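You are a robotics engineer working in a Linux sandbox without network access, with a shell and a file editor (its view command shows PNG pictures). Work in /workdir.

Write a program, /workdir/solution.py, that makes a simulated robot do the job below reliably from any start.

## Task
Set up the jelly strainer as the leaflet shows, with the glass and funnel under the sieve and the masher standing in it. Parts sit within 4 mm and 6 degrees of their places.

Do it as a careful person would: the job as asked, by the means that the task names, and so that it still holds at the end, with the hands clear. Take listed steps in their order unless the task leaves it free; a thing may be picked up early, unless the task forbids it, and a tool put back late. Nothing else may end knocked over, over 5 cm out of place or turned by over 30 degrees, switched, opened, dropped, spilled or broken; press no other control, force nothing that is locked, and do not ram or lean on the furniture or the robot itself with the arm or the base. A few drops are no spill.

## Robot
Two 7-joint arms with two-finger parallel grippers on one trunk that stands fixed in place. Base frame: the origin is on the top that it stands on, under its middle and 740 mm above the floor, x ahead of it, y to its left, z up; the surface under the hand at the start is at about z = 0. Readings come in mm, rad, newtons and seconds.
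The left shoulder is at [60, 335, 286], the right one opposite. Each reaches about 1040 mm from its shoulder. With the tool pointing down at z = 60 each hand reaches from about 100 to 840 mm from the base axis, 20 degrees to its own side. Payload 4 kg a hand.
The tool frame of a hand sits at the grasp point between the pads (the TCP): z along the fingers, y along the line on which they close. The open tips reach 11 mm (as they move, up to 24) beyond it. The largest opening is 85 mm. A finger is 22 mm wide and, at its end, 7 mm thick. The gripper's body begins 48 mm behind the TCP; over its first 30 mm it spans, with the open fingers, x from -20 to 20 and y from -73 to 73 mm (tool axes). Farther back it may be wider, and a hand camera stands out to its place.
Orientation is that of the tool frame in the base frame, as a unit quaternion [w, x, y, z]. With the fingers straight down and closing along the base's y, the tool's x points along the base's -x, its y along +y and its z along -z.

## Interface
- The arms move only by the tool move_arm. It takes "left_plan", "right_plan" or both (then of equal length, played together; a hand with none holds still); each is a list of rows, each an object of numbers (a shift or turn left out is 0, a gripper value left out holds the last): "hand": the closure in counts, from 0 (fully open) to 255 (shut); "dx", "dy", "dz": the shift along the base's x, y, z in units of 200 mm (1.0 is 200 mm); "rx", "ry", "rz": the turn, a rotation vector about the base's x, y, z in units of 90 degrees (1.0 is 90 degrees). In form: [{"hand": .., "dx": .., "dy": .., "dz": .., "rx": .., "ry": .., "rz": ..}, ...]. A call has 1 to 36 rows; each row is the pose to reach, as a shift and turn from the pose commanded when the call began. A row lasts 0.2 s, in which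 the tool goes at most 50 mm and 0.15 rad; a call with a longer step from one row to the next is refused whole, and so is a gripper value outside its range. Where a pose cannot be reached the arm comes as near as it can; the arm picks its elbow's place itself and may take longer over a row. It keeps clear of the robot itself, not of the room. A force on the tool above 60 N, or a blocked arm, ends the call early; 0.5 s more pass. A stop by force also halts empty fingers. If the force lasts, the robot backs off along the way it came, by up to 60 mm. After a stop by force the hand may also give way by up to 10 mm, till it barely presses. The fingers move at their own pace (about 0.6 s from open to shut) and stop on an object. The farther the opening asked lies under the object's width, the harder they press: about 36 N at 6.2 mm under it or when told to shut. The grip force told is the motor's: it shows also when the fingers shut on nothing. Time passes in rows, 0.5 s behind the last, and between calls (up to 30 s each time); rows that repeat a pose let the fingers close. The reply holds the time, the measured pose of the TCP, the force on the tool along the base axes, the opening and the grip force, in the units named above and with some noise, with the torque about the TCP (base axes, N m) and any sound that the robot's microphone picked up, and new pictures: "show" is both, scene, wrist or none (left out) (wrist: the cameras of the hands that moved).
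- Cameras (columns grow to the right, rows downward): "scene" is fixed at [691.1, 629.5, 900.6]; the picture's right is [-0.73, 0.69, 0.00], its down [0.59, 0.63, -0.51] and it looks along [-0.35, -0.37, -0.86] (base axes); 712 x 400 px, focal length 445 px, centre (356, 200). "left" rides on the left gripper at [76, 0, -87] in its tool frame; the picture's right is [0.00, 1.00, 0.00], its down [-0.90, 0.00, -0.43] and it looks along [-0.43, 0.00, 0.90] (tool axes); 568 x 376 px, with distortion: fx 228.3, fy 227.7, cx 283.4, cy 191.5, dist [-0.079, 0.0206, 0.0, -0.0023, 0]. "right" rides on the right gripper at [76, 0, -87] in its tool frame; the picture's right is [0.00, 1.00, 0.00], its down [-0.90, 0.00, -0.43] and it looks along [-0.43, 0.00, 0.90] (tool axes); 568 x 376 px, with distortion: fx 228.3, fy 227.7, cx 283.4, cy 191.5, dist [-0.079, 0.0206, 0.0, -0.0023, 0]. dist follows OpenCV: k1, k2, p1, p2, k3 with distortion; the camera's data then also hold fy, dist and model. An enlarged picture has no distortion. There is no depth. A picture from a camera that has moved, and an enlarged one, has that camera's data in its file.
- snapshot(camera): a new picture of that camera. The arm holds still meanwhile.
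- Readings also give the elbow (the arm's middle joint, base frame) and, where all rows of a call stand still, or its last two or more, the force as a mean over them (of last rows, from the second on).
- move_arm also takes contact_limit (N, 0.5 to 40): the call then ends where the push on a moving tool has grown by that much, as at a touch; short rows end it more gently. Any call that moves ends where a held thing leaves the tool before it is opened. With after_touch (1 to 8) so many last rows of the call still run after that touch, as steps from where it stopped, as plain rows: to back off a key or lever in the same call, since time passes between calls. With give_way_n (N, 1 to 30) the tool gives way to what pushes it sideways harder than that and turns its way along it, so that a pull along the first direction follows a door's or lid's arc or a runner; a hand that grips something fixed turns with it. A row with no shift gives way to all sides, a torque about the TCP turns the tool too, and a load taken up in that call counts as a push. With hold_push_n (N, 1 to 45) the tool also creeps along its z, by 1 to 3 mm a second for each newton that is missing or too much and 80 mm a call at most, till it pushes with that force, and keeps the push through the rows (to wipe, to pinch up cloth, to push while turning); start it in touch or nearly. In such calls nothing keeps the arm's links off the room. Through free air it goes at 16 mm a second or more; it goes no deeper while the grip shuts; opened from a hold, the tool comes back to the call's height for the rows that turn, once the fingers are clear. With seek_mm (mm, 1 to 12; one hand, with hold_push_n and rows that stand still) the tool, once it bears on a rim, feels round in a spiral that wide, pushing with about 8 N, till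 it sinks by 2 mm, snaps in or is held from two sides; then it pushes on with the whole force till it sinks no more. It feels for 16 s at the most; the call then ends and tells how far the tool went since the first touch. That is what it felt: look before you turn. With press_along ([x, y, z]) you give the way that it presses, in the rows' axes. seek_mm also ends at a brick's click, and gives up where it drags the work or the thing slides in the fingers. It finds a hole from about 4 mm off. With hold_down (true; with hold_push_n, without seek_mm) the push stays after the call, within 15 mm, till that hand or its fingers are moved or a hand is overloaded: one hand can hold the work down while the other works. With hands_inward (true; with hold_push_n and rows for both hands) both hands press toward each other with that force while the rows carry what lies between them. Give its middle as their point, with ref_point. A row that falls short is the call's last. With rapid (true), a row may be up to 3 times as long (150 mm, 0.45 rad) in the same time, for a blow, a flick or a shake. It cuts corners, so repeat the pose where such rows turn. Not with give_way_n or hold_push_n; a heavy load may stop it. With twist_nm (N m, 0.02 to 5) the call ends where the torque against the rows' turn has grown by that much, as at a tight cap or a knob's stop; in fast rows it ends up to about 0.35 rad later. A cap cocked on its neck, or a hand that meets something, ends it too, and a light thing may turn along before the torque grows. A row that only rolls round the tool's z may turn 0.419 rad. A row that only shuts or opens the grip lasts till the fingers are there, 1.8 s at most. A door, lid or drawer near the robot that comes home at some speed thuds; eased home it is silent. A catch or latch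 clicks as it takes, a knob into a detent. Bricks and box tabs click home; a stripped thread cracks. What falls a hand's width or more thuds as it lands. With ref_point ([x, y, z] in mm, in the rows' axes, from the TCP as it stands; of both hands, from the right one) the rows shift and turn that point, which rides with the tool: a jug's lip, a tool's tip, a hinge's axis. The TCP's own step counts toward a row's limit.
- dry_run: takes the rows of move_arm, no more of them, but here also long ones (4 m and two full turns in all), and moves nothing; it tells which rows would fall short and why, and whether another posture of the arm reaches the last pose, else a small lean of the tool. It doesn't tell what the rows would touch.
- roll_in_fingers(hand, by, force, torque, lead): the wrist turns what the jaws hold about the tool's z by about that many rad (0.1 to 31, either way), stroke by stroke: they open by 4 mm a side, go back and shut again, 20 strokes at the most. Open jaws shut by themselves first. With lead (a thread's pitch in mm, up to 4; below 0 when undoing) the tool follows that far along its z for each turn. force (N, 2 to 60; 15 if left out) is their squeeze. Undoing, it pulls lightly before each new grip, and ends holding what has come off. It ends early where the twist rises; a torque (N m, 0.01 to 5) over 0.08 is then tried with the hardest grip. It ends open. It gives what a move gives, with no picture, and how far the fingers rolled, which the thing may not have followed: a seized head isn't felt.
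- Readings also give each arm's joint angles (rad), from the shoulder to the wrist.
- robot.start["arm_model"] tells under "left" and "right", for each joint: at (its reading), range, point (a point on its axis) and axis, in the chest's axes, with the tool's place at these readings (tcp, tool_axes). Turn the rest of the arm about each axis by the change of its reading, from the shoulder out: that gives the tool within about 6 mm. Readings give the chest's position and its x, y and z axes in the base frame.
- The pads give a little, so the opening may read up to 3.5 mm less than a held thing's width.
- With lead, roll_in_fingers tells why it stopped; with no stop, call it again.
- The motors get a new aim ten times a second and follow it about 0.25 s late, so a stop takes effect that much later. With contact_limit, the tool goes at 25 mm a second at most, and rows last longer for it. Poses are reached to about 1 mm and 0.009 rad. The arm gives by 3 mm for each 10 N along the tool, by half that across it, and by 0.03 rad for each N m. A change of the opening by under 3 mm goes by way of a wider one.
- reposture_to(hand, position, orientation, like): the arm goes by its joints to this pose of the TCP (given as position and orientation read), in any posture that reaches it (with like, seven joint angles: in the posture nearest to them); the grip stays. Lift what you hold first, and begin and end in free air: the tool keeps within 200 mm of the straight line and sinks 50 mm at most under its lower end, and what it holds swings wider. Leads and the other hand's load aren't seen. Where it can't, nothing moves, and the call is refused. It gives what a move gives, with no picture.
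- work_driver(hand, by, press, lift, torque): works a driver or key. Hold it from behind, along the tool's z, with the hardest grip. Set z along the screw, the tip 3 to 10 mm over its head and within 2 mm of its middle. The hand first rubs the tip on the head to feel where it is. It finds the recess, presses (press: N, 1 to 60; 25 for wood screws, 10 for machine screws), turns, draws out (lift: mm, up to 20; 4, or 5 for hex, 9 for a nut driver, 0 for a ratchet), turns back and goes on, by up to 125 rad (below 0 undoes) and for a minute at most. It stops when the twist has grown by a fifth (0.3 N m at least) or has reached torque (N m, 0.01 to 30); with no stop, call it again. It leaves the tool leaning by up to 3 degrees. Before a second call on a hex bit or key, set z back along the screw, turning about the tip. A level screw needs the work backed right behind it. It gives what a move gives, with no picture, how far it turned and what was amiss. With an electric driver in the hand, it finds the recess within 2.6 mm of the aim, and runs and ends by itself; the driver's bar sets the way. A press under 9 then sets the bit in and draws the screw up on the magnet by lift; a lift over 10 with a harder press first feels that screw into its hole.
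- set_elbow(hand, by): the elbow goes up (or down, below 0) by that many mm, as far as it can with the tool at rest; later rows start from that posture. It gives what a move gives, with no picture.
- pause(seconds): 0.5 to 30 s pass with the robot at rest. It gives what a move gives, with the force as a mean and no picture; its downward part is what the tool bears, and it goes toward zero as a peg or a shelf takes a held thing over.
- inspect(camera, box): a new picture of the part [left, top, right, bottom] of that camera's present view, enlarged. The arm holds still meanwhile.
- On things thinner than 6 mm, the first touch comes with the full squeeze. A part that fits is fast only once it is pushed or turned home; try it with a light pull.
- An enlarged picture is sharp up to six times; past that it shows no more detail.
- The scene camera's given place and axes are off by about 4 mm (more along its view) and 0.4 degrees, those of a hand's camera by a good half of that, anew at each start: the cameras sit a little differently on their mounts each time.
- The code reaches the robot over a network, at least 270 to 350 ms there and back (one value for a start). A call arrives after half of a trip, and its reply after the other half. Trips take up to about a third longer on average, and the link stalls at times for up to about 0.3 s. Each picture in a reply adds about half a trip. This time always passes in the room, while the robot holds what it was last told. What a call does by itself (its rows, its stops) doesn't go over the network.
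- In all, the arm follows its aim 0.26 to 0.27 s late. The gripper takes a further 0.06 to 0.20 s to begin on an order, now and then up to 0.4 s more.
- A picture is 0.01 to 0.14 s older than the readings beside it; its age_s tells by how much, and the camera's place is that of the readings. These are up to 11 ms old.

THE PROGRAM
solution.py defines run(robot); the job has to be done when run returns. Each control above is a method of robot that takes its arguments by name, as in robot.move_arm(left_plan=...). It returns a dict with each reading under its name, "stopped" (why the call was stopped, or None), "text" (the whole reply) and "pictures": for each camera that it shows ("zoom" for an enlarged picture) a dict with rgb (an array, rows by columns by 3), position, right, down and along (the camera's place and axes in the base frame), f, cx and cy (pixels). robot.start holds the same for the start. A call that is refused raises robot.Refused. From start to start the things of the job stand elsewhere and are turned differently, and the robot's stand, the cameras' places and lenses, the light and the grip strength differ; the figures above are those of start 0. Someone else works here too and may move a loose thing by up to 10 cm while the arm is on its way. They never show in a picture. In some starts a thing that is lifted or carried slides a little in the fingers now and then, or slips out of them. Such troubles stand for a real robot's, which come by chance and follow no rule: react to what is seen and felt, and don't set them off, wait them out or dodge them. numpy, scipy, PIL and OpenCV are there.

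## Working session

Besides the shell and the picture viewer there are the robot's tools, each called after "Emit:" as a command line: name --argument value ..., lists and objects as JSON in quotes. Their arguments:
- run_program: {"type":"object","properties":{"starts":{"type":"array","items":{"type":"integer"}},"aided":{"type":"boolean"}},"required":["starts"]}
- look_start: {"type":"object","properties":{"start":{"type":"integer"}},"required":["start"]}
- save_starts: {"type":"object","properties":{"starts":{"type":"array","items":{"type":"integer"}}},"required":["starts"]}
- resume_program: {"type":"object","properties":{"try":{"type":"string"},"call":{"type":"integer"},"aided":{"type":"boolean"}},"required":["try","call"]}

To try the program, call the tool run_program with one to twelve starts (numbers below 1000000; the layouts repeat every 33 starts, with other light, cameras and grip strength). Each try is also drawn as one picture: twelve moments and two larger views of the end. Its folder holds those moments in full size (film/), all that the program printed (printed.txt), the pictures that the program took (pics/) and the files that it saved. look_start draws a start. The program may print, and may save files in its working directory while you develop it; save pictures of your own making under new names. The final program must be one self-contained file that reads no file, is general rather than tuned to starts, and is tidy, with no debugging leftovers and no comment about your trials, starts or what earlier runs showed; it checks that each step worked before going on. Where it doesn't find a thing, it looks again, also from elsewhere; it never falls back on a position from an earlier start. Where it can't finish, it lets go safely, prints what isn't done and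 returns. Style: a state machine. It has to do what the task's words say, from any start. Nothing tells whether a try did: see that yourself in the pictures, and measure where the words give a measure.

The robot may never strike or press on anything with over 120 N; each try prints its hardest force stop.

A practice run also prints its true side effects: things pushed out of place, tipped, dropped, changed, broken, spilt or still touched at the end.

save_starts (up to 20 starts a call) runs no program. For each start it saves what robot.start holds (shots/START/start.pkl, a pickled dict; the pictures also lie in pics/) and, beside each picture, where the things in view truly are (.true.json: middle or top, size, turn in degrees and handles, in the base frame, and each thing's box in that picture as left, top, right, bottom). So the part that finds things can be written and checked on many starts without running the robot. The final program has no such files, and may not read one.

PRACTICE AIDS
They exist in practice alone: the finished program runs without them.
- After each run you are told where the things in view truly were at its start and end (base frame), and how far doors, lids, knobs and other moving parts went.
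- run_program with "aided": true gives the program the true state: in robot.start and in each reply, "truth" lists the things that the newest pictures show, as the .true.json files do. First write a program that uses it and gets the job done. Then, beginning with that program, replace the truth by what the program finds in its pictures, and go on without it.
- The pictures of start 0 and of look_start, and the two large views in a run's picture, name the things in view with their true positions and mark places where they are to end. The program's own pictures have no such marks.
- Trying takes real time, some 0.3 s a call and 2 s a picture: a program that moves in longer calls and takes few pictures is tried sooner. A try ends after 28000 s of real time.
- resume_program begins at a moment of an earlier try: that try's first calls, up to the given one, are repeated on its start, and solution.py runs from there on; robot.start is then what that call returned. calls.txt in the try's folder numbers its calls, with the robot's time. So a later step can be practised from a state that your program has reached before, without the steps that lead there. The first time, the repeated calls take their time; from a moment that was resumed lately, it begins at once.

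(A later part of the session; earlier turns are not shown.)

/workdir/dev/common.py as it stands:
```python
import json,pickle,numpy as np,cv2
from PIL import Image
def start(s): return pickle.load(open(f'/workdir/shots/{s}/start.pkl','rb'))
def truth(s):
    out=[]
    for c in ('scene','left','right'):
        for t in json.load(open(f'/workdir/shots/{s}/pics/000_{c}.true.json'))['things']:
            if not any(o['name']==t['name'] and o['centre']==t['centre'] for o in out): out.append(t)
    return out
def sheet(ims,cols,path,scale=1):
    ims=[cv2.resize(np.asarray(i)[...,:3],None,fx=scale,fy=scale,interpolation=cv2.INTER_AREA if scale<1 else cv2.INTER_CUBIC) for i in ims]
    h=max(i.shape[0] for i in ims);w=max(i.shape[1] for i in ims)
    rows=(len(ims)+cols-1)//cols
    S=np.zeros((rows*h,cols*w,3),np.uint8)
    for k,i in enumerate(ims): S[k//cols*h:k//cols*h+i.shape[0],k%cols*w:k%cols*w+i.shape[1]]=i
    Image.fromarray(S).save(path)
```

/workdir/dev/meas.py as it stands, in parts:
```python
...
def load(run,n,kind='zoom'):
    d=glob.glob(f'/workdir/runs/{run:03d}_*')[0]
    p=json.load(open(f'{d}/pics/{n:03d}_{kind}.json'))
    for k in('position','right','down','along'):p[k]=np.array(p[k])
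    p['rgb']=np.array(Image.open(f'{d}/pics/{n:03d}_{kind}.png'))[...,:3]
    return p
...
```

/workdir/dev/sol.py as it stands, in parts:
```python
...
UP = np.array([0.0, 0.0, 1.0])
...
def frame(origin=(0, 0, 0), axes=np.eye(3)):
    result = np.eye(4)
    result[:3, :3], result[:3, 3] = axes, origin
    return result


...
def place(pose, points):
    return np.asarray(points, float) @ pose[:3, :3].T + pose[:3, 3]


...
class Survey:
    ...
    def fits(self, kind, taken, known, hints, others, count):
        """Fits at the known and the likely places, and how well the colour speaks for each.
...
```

```bash
cd /workdir/dev; cat > tiperr2.py <<'E'
from tools import *
import re
def rd(m):
    q=eval(re.search(m[1]+r'_orientation: (\[[^]]*\])',m[7]).group(1))
    return frame(m[6],Rotation.from_quat(np.roll(q,-1)).as_matrix())
rows=[]
for d in sorted(glob.glob('/workdir/runs/0[2345]*_start*/fits.pkl'))[-90:]:
    try: D=pickle.load(open(d,'rb'))
    except Exception: continue
    if not D.get('moves'): continue
    F=D['fits']
    for i,f in enumerate(F[:-1]):
        if f['name']=='leg' and tuple(f['spread'])==(1, 0.7, 0.5, 0.005, 0.01, 0.01) and F[i+1]['name']=='foot':
            held=np.linalg.inv(f['view'][2])@f['pose']
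            if abs(held[2,3]-160)>6: continue
            mv=[m for m in D['moves'] if m[0]>f['call']]
            k=next((j for j,m in enumerate(mv[:6]) if m[3]==10),None)
            if not k: continue
            out=[]
            for m in (mv[0],mv[k-1]):
                T=rd(m);e=(m[6]-mv[0][5])[:2];a=((T@held)[:3,3]-place(T@held,160*UP))[:2]
                out+=[np.linalg.norm(e),np.linalg.norm(a),np.linalg.norm(e+a)]
            rows.append(out+[mv[k][6][2]>185,k-1])
            if rows[-1][-2]: print(d[14:27],np.array(rows[-1]))
R=np.array(rows,float);print(len(R));print('mean',np.nanmean(R,0));print('p90',np.nanpercentile(R,90,axis=0));print('max',np.nanmax(R,0))
E
OMP_NUM_THREADS=1 timeout 500 python tiperr2.py
```

```text
026_start220/ [0.97 0.34 1.3  0.58 0.81 1.39 1.   1.  ]
026_start224/ [1.15 1.06 1.57 0.43 0.38 0.78 1.   1.  ]
026_start229/ [0.76 0.75 0.9  0.53 0.75 1.14 1.   2.  ]
033_start232/ [0.28 0.46 0.73 0.24 0.46 0.55 1.   1.  ]
033_start232/ [0.56 0.51 1.06 0.5  0.82 0.33 1.   1.  ]
039_start1/fi [0.72 0.55 0.38 0.28 1.49 1.41 1.   2.  ]
039_start18/f [2.03 1.05 2.99 0.56 0.6  1.15 1.   2.  ]
202
mean [0.83 0.59 1.02 0.47 0.65 0.8  0.03 0.89]
p90 [1.56 1.05 1.8  0.68 1.1  1.37 0.   3.  ]
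max [4.09 1.89 4.25 1.54 1.68 2.21 1.   4.  ]
```

```bash
cd /workdir; cmp solution.py dev/bak6/solution_final_run053.py && echo same; grep -n -E "truth|open\(|pickle|print\(|start [0-9]|TODO|debug" solution.py; python -m pyflakes solution.py 2>&1 | head; sed -n 1,40p solution.py
```

```text
same
1330:    def reopen(self, step):
1645:                print(f"{state.name.lower()}: {setback}")
1798:            bench.reopen(step)
1821:            bench.reopen(step)
1877:        print("Not in place: " + ", ".join(undone) if undone else "The strainer is set up.")
python3.13: No module named pyflakes
"""Sets up the jelly strainer in the leaflet's order: glass, funnel, legs, hoop, sieve, masher.

Parts are found by colour and measured by fitting their outlines to enlarged hand-camera
pictures. Every move is tried first on a model of the arms. Lengths are in mm, angles in rad.
A tool pose is (x, y, z, yaw, pitch, roll); all angles 0 is fingers down, camera looking ahead.
A part's pose is a 4 x 4 frame whose origin is the middle of its underside.
"""
from collections import defaultdict, deque
from contextlib import suppress
from dataclasses import dataclass, replace
from enum import Enum, auto
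from functools import cached_property
from itertools import islice, product

import cv2
import numpy as np
from scipy.ndimage import grey_dilation
from scipy.optimize import least_squares
from scipy.spatial.transform import Rotation

UP = np.array([0.0, 0.0, 1.0])
FINGERS_DOWN = np.diag([-1.0, 1.0, -1.0])
DEG = np.pi / 180


class Setback(Exception):
    """A step did not go as it should."""


class Lost(Setback):
    """A thing is not where it was last seen."""


class Stuck(Setback):
    """A part in the fingers could not be brought down to its seat."""


# ---------------------------------------------------------------- geometry

def unit(v):
```

Emit:
run_program --starts '[302,303,304,305,306,307,308,309,310,311,312,313]'

```text
start 302: the program ran to its end; ended at 569 s after 244 calls; force stops 0; side effects: none; picture: runs/055_start302/film.png
truly, at the start (base frame, mm): strainer foot middle [297.0, 344.0, 24.0], turned 39.0 degrees; strainer leg middle [530.0, 289.0, 107.0], turned -139.0 degrees; strainer leg middle [492.0, 256.0, 107.0], turned -139.0 degrees; strainer leg middle [454.0, 224.0, 107.0], turned -139.0 degrees; jelly glass middle [630.0, 487.0, 39.0], turned 100.0 degrees; jam funnel middle [453.0, 434.0, 23.0], turned -39.0 degrees; sieve hoop middle [141.0, 182.0, 8.0], turned 81.0 degrees; cone sieve middle [285.0, -10.0, 42.0], turned 103.0 degrees; wooden masher middle [491.0, 103.0, 61.0], turned -64.0 degrees; leaflet middle [638.0, 25.0, 133.0], turned -133.0 degrees; leg block middle [492.0, 256.0, 19.0], turned -139.0 degrees
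truly, at the end (base frame, mm): strainer foot middle [297.0, 344.0, 24.0], turned 39.0 degrees; strainer leg middle [272.0, 279.0, 112.0], turned -139.0 degrees; strainer leg middle [253.0, 399.0, 112.0], turned -139.0 degrees; strainer leg middle [366.0, 355.0, 112.0], turned -139.0 degrees; jelly glass middle [297.0, 344.0, 52.0], turned 93.0 degrees; jam funnel middle [296.0, 344.0, 100.0], turned -39.0 degrees; sieve hoop middle [288.0, 355.0, 199.0], turned 38.0 degrees; cone sieve middle [297.0, 345.0, 180.0], turned 105.0 degrees; wooden masher middle [296.0, 345.0, 203.0], turned -64.0 degrees; windfall quince middle [338.0, -303.0, 42.0], turned -135.0 degrees; windfall quince middle [219.0, -305.0, 42.0], turned -35.0 degrees; windfall quince middle [295.0, -405.0, 37.0], turned -85.0 degrees
approach: the glass is not where it was
The strainer is set up.

start 303: the program ran to its end; ended at 470 s after 214 calls; force stops 0; side effects: none; picture: runs/055_start303/film.png
truly, at the start (base frame, mm): strainer foot middle [309.0, 323.0, 24.0], turned -10.0 degrees; strainer leg middle [645.0, 386.0, 107.0], turned -157.0 degrees; strainer leg middle [599.0, 367.0, 107.0], turned -157.0 degrees; strainer leg middle [553.0, 347.0, 107.0], turned -157.0 degrees; jelly glass middle [599.0, 134.0, 39.0], turned 7.0 degrees; jam funnel middle [503.0, 195.0, 23.0], turned 6.0 degrees; sieve hoop middle [111.0, 165.0, 8.0], turned -128.0 degrees; cone sieve middle [332.0, -12.0, 42.0], turned 34.0 degrees; wooden masher middle [428.0, 96.0, 61.0], turned -124.0 degrees; leaflet middle [702.0, -6.0, 133.0], turned -130.0 degrees; windfall quince middle [338.0, -303.0, 42.0], turned -135.0 degrees; windfall quince middle [219.0, -305.0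, 42.0], turned -35.0 degrees; leg block middle [599.0, 367.0, 19.0], turned -157.0 degrees
truly, at the end (base frame, mm): strainer foot middle [309.0, 323.0, 24.0], turned -10.0 degrees; strainer leg middle [243.0, 299.0, 112.0], turned 173.0 degrees; strainer leg middle [320.0, 392.0, 112.0], turned -127.0 degrees; strainer leg middle [362.0, 278.0, 112.0], turned 173.0 degrees; jelly glass middle [309.0, 322.0, 52.0], turned 9.0 degrees; jam funnel middle [309.0, 323.0, 100.0], turned 5.0 degrees; sieve hoop middle [319.0, 315.0, 199.0], turned -129.0 degrees; cone sieve middle [310.0, 322.0, 180.0], turned 35.0 degrees; wooden masher middle [308.0, 323.0, 203.0], turned -124.0 degrees; windfall quince middle [338.0, -303.0, 42.0], turned -135.0 degrees; windfall quince middle [219.0, -305.0, 42.0], turned -35.0 degrees; windfall quince middle [295.0, -405.0, 37.0], turned -85.0 degrees
The strainer is set up.

start 304: the program ran to its end; ended at 894 s after 354 calls; force stops 0; side effects: none; picture: runs/055_start304/film.png
truly, at the start (base frame, mm): strainer foot middle [241.0, 59.0, 24.0], turned -89.0 degrees; strainer leg middle [414.0, 294.0, 107.0], turned -95.0 degrees; strainer leg middle [410.0, 244.0, 107.0], turned -95.0 degrees; strainer leg middle [405.0, 194.0, 107.0], turned -95.0 degrees; jelly glass middle [312.0, 198.0, 39.0], turned 0.0 degrees; jam funnel middle [230.0, 332.0, 23.0], turned 51.0 degrees; sieve hoop middle [185.0, -136.0, 8.0], turned 0.0 degrees; cone sieve middle [270.0, -305.0, 42.0], turned 90.0 degrees; wooden masher middle [407.0, -85.0, 61.0], turned 115.0 degrees; leg block middle [410.0, 244.0, 19.0], turned -95.0 degrees; leaflet middle [632.0, 39.0, 133.0], turned -96.0 degrees;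 stewing pan middle [580.0, 555.0, 46.0], turned 75.0 degrees; windfall quince middle [603.0, -376.0, 42.0], turned -90.0 degrees; windfall quince middle [521.0, -461.0, 42.0], turned 10.0 degrees
truly, at the end (base frame, mm): strainer foot middle [241.0, 59.0, 24.0], turned -89.0 degrees; strainer leg middle [207.0, -3.0, 112.0], turned -95.0 degrees; strainer leg middle [205.0, 119.0, 112.0], turned -95.0 degrees; strainer leg middle [311.0, 60.0, 112.0], turned -95.0 degrees; jelly glass middle [242.0, 58.0, 52.0], turned -15.0 degrees; jam funnel middle [242.0, 59.0, 100.0], turned 55.0 degrees; sieve hoop middle [235.0, 69.0, 199.0], turned 31.0 degrees; cone sieve middle [241.0, 58.0, 180.0], turned 79.0 degrees; wooden masher middle [243.0, 58.0, 203.0], turned 115.0 degrees; windfall quince middle [521.0, -461.0, 42.0], turned 10.0 degrees
approach: the funnel is not where it was
carry: stopped in row 9 (left hand): the held thing left the tool; the commanded pose is now the measured one
carry: stopped in row 11 (left hand): the held thing left the tool; the commanded pose is now the measured one
The strainer is set up.

start 305: the program ran to its end; ended at 484 s after 236 calls; force stops 0; side effects: none; picture: runs/055_start305/film.png
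truly, at the start (base frame, mm): strainer foot middle [230.0, -27.0, 24.0], turned -94.0 degrees; strainer leg middle [284.0, 286.0, 107.0], turned -81.0 degrees; strainer leg middle [292.0, 236.0, 107.0], turned -81.0 degrees; strainer leg middle [300.0, 187.0, 107.0], turned -81.0 degrees; jelly glass middle [381.0, -55.0, 39.0], turned -127.0 degrees; jam funnel middle [68.0, 186.0, 23.0], turned -139.0 degrees; sieve hoop middle [213.0, -309.0, 8.0], turned 99.0 degrees; cone sieve middle [418.0, -224.0, 42.0], turned 162.0 degrees; wooden masher middle [451.0, 57.0, 61.0], turned -19.0 degrees; leg block middle [292.0, 236.0, 19.0], turned -81.0 degrees; leaflet middle [650.0, -31.0, 133.0], turned -97.0 degrees; stewing pan middle [580.0, 505.0, 46.0], turned 75.0 degrees; windfall quince middle [603.0, -426.0, 42.0], turned -90.0 degrees; windfall quince middle [521.0, -511.0, 42.0], turned 10.0 degrees
truly, at the end (base frame, mm): strainer foot middle [230.0, -27.0, 24.0], turned -94.0 degrees; strainer leg middle [191.0, -85.0, 112.0], turned -81.0 degrees; strainer leg middle [200.0, 36.0, 112.0], turned -81.0 degrees; strainer leg middle [300.0, -32.0, 112.0], turned -37.0 degrees; jelly glass middle [231.0, -28.0, 52.0], turned -129.0 degrees; jam funnel middle [231.0, -27.0, 100.0], turned -135.0 degrees; sieve hoop middle [224.0, -38.0, 199.0], turned 146.0 degrees; cone sieve middle [231.0, -28.0, 180.0], turned 163.0 degrees; wooden masher middle [229.0, -26.0, 203.0], turned -19.0 degrees; leg block middle [292.0, 236.0, 19.0], turned -81.0 degrees
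The strainer is set up.

start 306: the program ran to its end; ended at 469 s after 220 calls; force stops 0; side effects: none; picture: runs/055_start306/film.png
truly, at the start (base frame, mm): strainer foot middle [228.0, 105.0, 24.0], turned -85.0 degrees; strainer leg middle [330.0, 352.0, 107.0], turned -103.0 degrees; strainer leg middle [319.0, 304.0, 107.0], turned -103.0 degrees; strainer leg middle [307.0, 255.0, 107.0], turned -103.0 degrees; jelly glass middle [458.0, 85.0, 39.0], turned 163.0 degrees; jam funnel middle [160.0, 411.0, 23.0], turned 166.0 degrees; sieve hoop middle [148.0, -140.0, 8.0], turned 12.0 degrees; cone sieve middle [293.0, -316.0, 42.0], turned 127.0 degrees; wooden masher middle [287.0, -94.0, 61.0], turned 118.0 degrees; leg block middle [319.0, 304.0, 19.0], turned -103.0 degrees; leaflet middle [651.0, 117.0, 133.0], turned -96.0 degrees; stewing pan middle [580.0, 605.0, 46.0], turned 75.0 degrees
truly, at the end (base frame, mm): strainer foot middle [228.0, 105.0, 24.0], turned -85.0 degrees; strainer leg middle [199.0, 42.0, 112.0], turned -103.0 degrees; strainer leg middle [188.0, 163.0, 112.0], turned -103.0 degrees; strainer leg middle [298.0, 112.0, 112.0], turned -148.0 degrees; jelly glass middle [230.0, 105.0, 52.0], turned 163.0 degrees; jam funnel middle [229.0, 106.0, 100.0], turned 166.0 degrees; sieve hoop middle [221.0, 115.0, 199.0], turned 35.0 degrees; cone sieve middle [229.0, 106.0, 180.0], turned 128.0 degrees; wooden masher middle [229.0, 105.0, 203.0], turned 118.0 degrees; leg block middle [319.0, 304.0, 19.0], turned -103.0 degrees; windfall quince middle [521.0, -411.0, 42.0], turned 10.0 degrees
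The strainer is set up.

start 307: the program ran to its end; ended at 466 s after 235 calls; force stops 0; side effects: none; picture: runs/055_start307/film.png
truly, at the start (base frame, mm): strainer foot middle [251.0, 190.0, 24.0], turned 98.0 degrees; strainer leg middle [444.0, 402.0, 107.0], turned -103.0 degrees; strainer leg middle [432.0, 353.0, 107.0], turned -103.0 degrees; strainer leg middle [421.0, 305.0, 107.0], turned -103.0 degrees; jelly glass middle [202.0, 339.0, 39.0], turned 168.0 degrees; jam funnel middle [126.0, 466.0, 23.0], turned -4.0 degrees; sieve hoop middle [202.0, -87.0, 8.0], turned 151.0 degrees; cone sieve middle [528.0, 9.0, 42.0], turned -77.0 degrees; wooden masher middle [416.0, 77.0, 61.0], turned 105.0 degrees; leg block middle [432.0, 353.0, 19.0], turned -103.0 degrees; leaflet middle [626.0, 309.0, 133.0], turned -86.0 degrees; stewing pan middle [580.0, 705.0, 46.0], turned 75.0 degrees
truly, at the end (base frame, mm): strainer foot middle [251.0, 190.0, 24.0], turned 98.0 degrees; strainer leg middle [182.0, 181.0, 112.0], turned -103.0 degrees; strainer leg middle [278.0, 255.0, 112.0], turned -107.0 degrees; strainer leg middle [294.0, 135.0, 112.0], turned -103.0 degrees; jelly glass middle [251.0, 192.0, 52.0], turned 168.0 degrees; jam funnel middle [250.0, 192.0, 100.0], turned -23.0 degrees; sieve hoop middle [238.0, 188.0, 199.0], turned 98.0 degrees; cone sieve middle [250.0, 190.0, 180.0], turned -76.0 degrees; wooden masher middle [251.0, 191.0, 203.0], turned 108.0 degrees; windfall quince middle [521.0, -311.0, 42.0], turned 10.0 degrees
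The strainer is set up.

start 308: the program ran to its end; ended at 498 s after 241 calls; force stops 0; side effects: none; picture: runs/055_start308/film.png
truly, at the start (base frame, mm): strainer foot middle [212.0, 165.0, 24.0], turned -83.0 degrees; strainer leg middle [378.0, 419.0, 107.0], turned -114.0 degrees; strainer leg middle [358.0, 374.0, 107.0], turned -114.0 degrees; strainer leg middle [337.0, 328.0, 107.0], turned -114.0 degrees; jelly glass middle [239.0, 356.0, 39.0], turned -93.0 degrees; jam funnel middle [106.0, 454.0, 23.0], turned 116.0 degrees; sieve hoop middle [146.0, -102.0, 8.0], turned 168.0 degrees; cone sieve middle [372.0, -77.0, 42.0], turned -168.0 degrees; wooden masher middle [370.0, 213.0, 61.0], turned 32.0 degrees; stewing pan middle [530.0, 655.0, 46.0], turned 75.0 degrees; leaflet middle [598.0, 204.0, 133.0], turned -96.0 degrees; leg block middle [358.0, 374.0, 19.0], turned -114.0 degrees; windfall quince middle [553.0, -276.0, 42.0], turned -90.0 degrees
truly, at the end (base frame, mm): strainer foot middle [212.0, 165.0, 24.0], turned -83.0 degrees; strainer leg middle [185.0, 100.0, 112.0], turned -114.0 degrees; strainer leg middle [169.0, 220.0, 112.0], turned -54.0 degrees; strainer leg middle [281.0, 174.0, 112.0], turned -129.0 degrees; jelly glass middle [212.0, 166.0, 52.0], turned -93.0 degrees; jam funnel middle [212.0, 165.0, 100.0], turned 57.0 degrees; sieve hoop middle [208.0, 152.0, 199.0], turned 157.0 degrees; cone sieve middle [213.0, 163.0, 180.0], turned -168.0 degrees; wooden masher middle [212.0, 163.0, 203.0], turned 32.0 degrees; windfall quince middle [471.0, -361.0, 42.0], turned 10.0 degrees; windfall quince middle [553.0, -276.0, 42.0], turned -90.0 degrees
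The strainer is set up.

start 309: the program ran to its end; ended at 438 s after 207 calls; force stops 0; side effects: none; picture: runs/055_start309/film.png
truly, at the start (base frame, mm): strainer foot middle [277.0, 119.0, 24.0], turned -95.0 degrees; strainer leg middle [368.0, 381.0, 107.0], turned -96.0 degrees; strainer leg middle [363.0, 331.0, 107.0], turned -96.0 degrees; strainer leg middle [358.0, 282.0, 107.0], turned -96.0 degrees; jelly glass middle [205.0, 263.0, 39.0], turned -71.0 degrees; jam funnel middle [148.0, 423.0, 23.0], turned 98.0 degrees; sieve hoop middle [156.0, -116.0, 8.0], turned -85.0 degrees; cone sieve middle [324.0, -226.0, 42.0], turned 152.0 degrees; wooden masher middle [459.0, 228.0, 61.0], turned -67.0 degrees; stewing pan middle [580.0, 605.0, 46.0], turned 75.0 degrees; leg block middle [363.0, 331.0, 19.0], turned -96.0 degrees; leaflet middle [646.0, 151.0, 133.0], turned -93.0 degrees
truly, at the end (base frame, mm): strainer foot middle [277.0, 119.0, 24.0], turned -95.0 degrees; strainer leg middle [237.0, 62.0, 112.0], turned -96.0 degrees; strainer leg middle [248.0, 182.0, 112.0], turned -95.0 degrees; strainer leg middle [347.0, 112.0, 112.0], turned -96.0 degrees; jelly glass middle [277.0, 118.0, 52.0], turned -71.0 degrees; jam funnel middle [278.0, 119.0, 100.0], turned 105.0 degrees; sieve hoop middle [291.0, 118.0, 199.0], turned -95.0 degrees; cone sieve middle [278.0, 120.0, 180.0], turned 151.0 degrees; wooden masher middle [278.0, 118.0, 203.0], turned -67.0 degrees; leg block middle [363.0, 331.0, 19.0], turned -96.0 degrees; windfall quince middle [521.0, -411.0, 42.0], turned 10.0 degrees
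The strainer is set up.

start 310: the program ran to its end; ended at 629 s after 273 calls; force stops 0; side effects: none; picture: runs/055_start310/film.png
truly, at the start (base frame, mm): strainer foot middle [357.0, -112.0, 24.0], turned -86.0 degrees; strainer leg middle [340.0, 160.0, 107.0], turned -90.0 degrees; strainer leg middle [340.0, 110.0, 107.0], turned -90.0 degrees; strainer leg middle [340.0, 60.0, 107.0], turned -90.0 degrees; jelly glass middle [433.0, 56.0, 39.0], turned -160.0 degrees; jam funnel middle [220.0, 139.0, 23.0], turned 35.0 degrees; sieve hoop middle [94.0, -177.0, 8.0], turned 97.0 degrees; cone sieve middle [247.0, -353.0, 42.0], turned 116.0 degrees; wooden masher middle [426.0, -280.0, 61.0], turned 87.0 degrees; leaflet middle [623.0, -138.0, 133.0], turned -100.0 degrees; leg block middle [340.0, 110.0, 19.0], turned -90.0 degrees; windfall quince middle [603.0, -526.0, 42.0], turned -90.0 degrees; stewing pan middle [580.0, 405.0, 46.0], turned 75.0 degrees; windfall quince middle [521.0, -611.0, 42.0], turned 10.0 degrees
truly, at the end (base frame, mm): strainer foot middle [357.0, -112.0, 24.0], turned -86.0 degrees; strainer leg middle [326.0, -175.0, 112.0], turned -98.0 degrees; strainer leg middle [319.0, -54.0, 112.0], turned -90.0 degrees; strainer leg middle [427.0, -108.0, 112.0], turned -90.0 degrees; jelly glass middle [357.0, -112.0, 52.0], turned -160.0 degrees; jam funnel middle [357.0, -113.0, 100.0], turned 35.0 degrees; sieve hoop middle [351.0, -124.0, 199.0], turned 154.0 degrees; cone sieve middle [357.0, -113.0, 180.0], turned 116.0 degrees; wooden masher middle [358.0, -112.0, 203.0], turned 94.0 degrees; leg block middle [340.0, 110.0, 19.0], turned -90.0 degrees
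carry: stopped in row 7 (left hand): the held thing left the tool; the commanded pose is now the measured one
insert: the masher stopped 4 mm short of its seat
The strainer is set up.

start 311: the program ran to its end; ended at 444 s after 209 calls; force stops 0; side effects: none; picture: runs/055_start311/film.png
truly, at the start (base frame, mm): strainer foot middle [293.0, 324.0, 24.0], turned 15.0 degrees; strainer leg middle [667.0, 329.0, 107.0], turned -166.0 degrees; strainer leg middle [619.0, 317.0, 107.0], turned -166.0 degrees; strainer leg middle [570.0, 305.0, 107.0], turned -166.0 degrees; jelly glass middle [461.0, 475.0, 39.0], turned -131.0 degrees; jam funnel middle [494.0, 210.0, 23.0], turned -176.0 degrees; sieve hoop middle [139.0, 112.0, 8.0], turned 32.0 degrees; cone sieve middle [262.0, -20.0, 42.0], turned 101.0 degrees; wooden masher middle [370.0, 114.0, 61.0], turned 97.0 degrees; leaflet middle [673.0, 1.0, 133.0], turned -136.0 degrees; leg block middle [619.0, 317.0, 19.0], turned -166.0 degrees; windfall quince middle [338.0, -303.0, 42.0], turned -135.0 degrees
truly, at the end (base frame, mm): strainer foot middle [293.0, 324.0, 24.0], turned 15.0 degrees; strainer leg middle [244.0, 274.0, 112.0], turned -166.0 degrees; strainer leg middle [275.0, 391.0, 112.0], turned -166.0 degrees; strainer leg middle [361.0, 306.0, 112.0], turned -166.0 degrees; jelly glass middle [294.0, 324.0, 52.0], turned -146.0 degrees; jam funnel middle [293.0, 323.0, 100.0], turned 168.0 degrees; sieve hoop middle [291.0, 335.0, 199.0], turned 16.0 degrees; cone sieve middle [295.0, 323.0, 180.0], turned 102.0 degrees; wooden masher middle [294.0, 325.0, 203.0], turned 97.0 degrees; windfall quince middle [338.0, -303.0, 42.0], turned -135.0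 degrees; windfall quince middle [219.0, -305.0, 42.0], turned -35.0 degrees; windfall quince middle [295.0, -405.0, 37.0], turned -85.0 degrees
The strainer is set up.

start 312: the program ran to its end; ended at 494 s after 236 calls; force stops 0; side effects: none; picture: runs/055_start312/film.png
truly, at the start (base frame, mm): strainer foot middle [247.0, 100.0, 24.0], turned -90.0 degrees; strainer leg middle [323.0, 368.0, 107.0], turned -91.0 degrees; strainer leg middle [322.0, 318.0, 107.0], turned -91.0 degrees; strainer leg middle [321.0, 268.0, 107.0], turned -91.0 degrees; jelly glass middle [230.0, 278.0, 39.0], turned 29.0 degrees; jam funnel middle [186.0, 433.0, 23.0], turned 9.0 degrees; sieve hoop middle [233.0, -85.0, 8.0], turned -90.0 degrees; cone sieve middle [387.0, -206.0, 42.0], turned -8.0 degrees; wooden masher middle [255.0, -241.0, 61.0], turned 113.0 degrees; leaflet middle [498.0, 120.0, 133.0], turned -96.0 degrees; stewing pan middle [580.0, 605.0, 46.0], turned 75.0 degrees; leg block middle [322.0, 318.0, 19.0], turned -91.0 degrees; windfall quince middle [603.0, -326.0, 42.0], turned -90.0 degrees; windfall quince middle [521.0, -411.0, 42.0], turned 10.0 degrees
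truly, at the end (base frame, mm): strainer foot middle [247.0, 100.0, 24.0], turned -90.0 degrees; strainer leg middle [212.0, 39.0, 112.0], turned -91.0 degrees; strainer leg middle [212.0, 161.0, 112.0], turned -91.0 degrees; strainer leg middle [317.0, 100.0, 112.0], turned -91.0 degrees; jelly glass middle [248.0, 100.0, 52.0], turned -1.0 degrees; jam funnel middle [249.0, 100.0, 100.0], turned 9.0 degrees; sieve hoop middle [260.0, 100.0, 199.0], turned -90.0 degrees; cone sieve middle [247.0, 100.0, 180.0], turned -8.0 degrees; wooden masher middle [248.0, 101.0, 203.0], turned 113.0 degrees; leg block middle [322.0, 318.0, 19.0], turned -91.0 degrees; windfall quince middle [521.0, -411.0, 42.0], turned 10.0 degrees
The strainer is set up.

start 313: the program ran to its end; ended at 451 s after 217 calls; force stops 0; side effects: none; picture: runs/055_start313/film.png
truly, at the start (base frame, mm): strainer foot middle [212.0, 92.0, 24.0], turned -93.0 degrees; strainer leg middle [380.0, 353.0, 107.0], turned -86.0 degrees; strainer leg middle [383.0, 303.0, 107.0], turned -86.0 degrees; strainer leg middle [387.0, 253.0, 107.0], turned -86.0 degrees; jelly glass middle [167.0, 267.0, 39.0], turned 141.0 degrees; jam funnel middle [391.0, 136.0, 23.0], turned 64.0 degrees; sieve hoop middle [141.0, -165.0, 8.0], turned 152.0 degrees; cone sieve middle [316.0, -267.0, 42.0], turned -11.0 degrees; wooden masher middle [428.0, -66.0, 61.0], turned 20.0 degrees; leg block middle [383.0, 303.0, 19.0], turned -86.0 degrees; leaflet middle [606.0, 210.0, 133.0], turned -94.0 degrees
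truly, at the end (base frame, mm): strainer foot middle [212.0, 92.0, 24.0], turned -93.0 degrees; strainer leg middle [173.0, 34.0, 112.0], turned -86.0 degrees; strainer leg middle [180.0, 155.0, 112.0], turned -86.0 degrees; strainer leg middle [282.0, 88.0, 112.0], turned -86.0 degrees; jelly glass middle [212.0, 92.0, 52.0], turned 141.0 degrees; jam funnel middle [212.0, 92.0, 100.0], turned 65.0 degrees; sieve hoop middle [205.0, 82.0, 199.0], turned 147.0 degrees; cone sieve middle [212.0, 93.0, 180.0], turned -11.0 degrees; wooden masher middle [213.0, 93.0, 203.0], turned 20.0 degrees; windfall quince middle [521.0, -411.0, 42.0], turned 10.0 degrees; leg block middle [383.0, 303.0, 19.0], turned -86.0 degrees
The strainer is set up.
```

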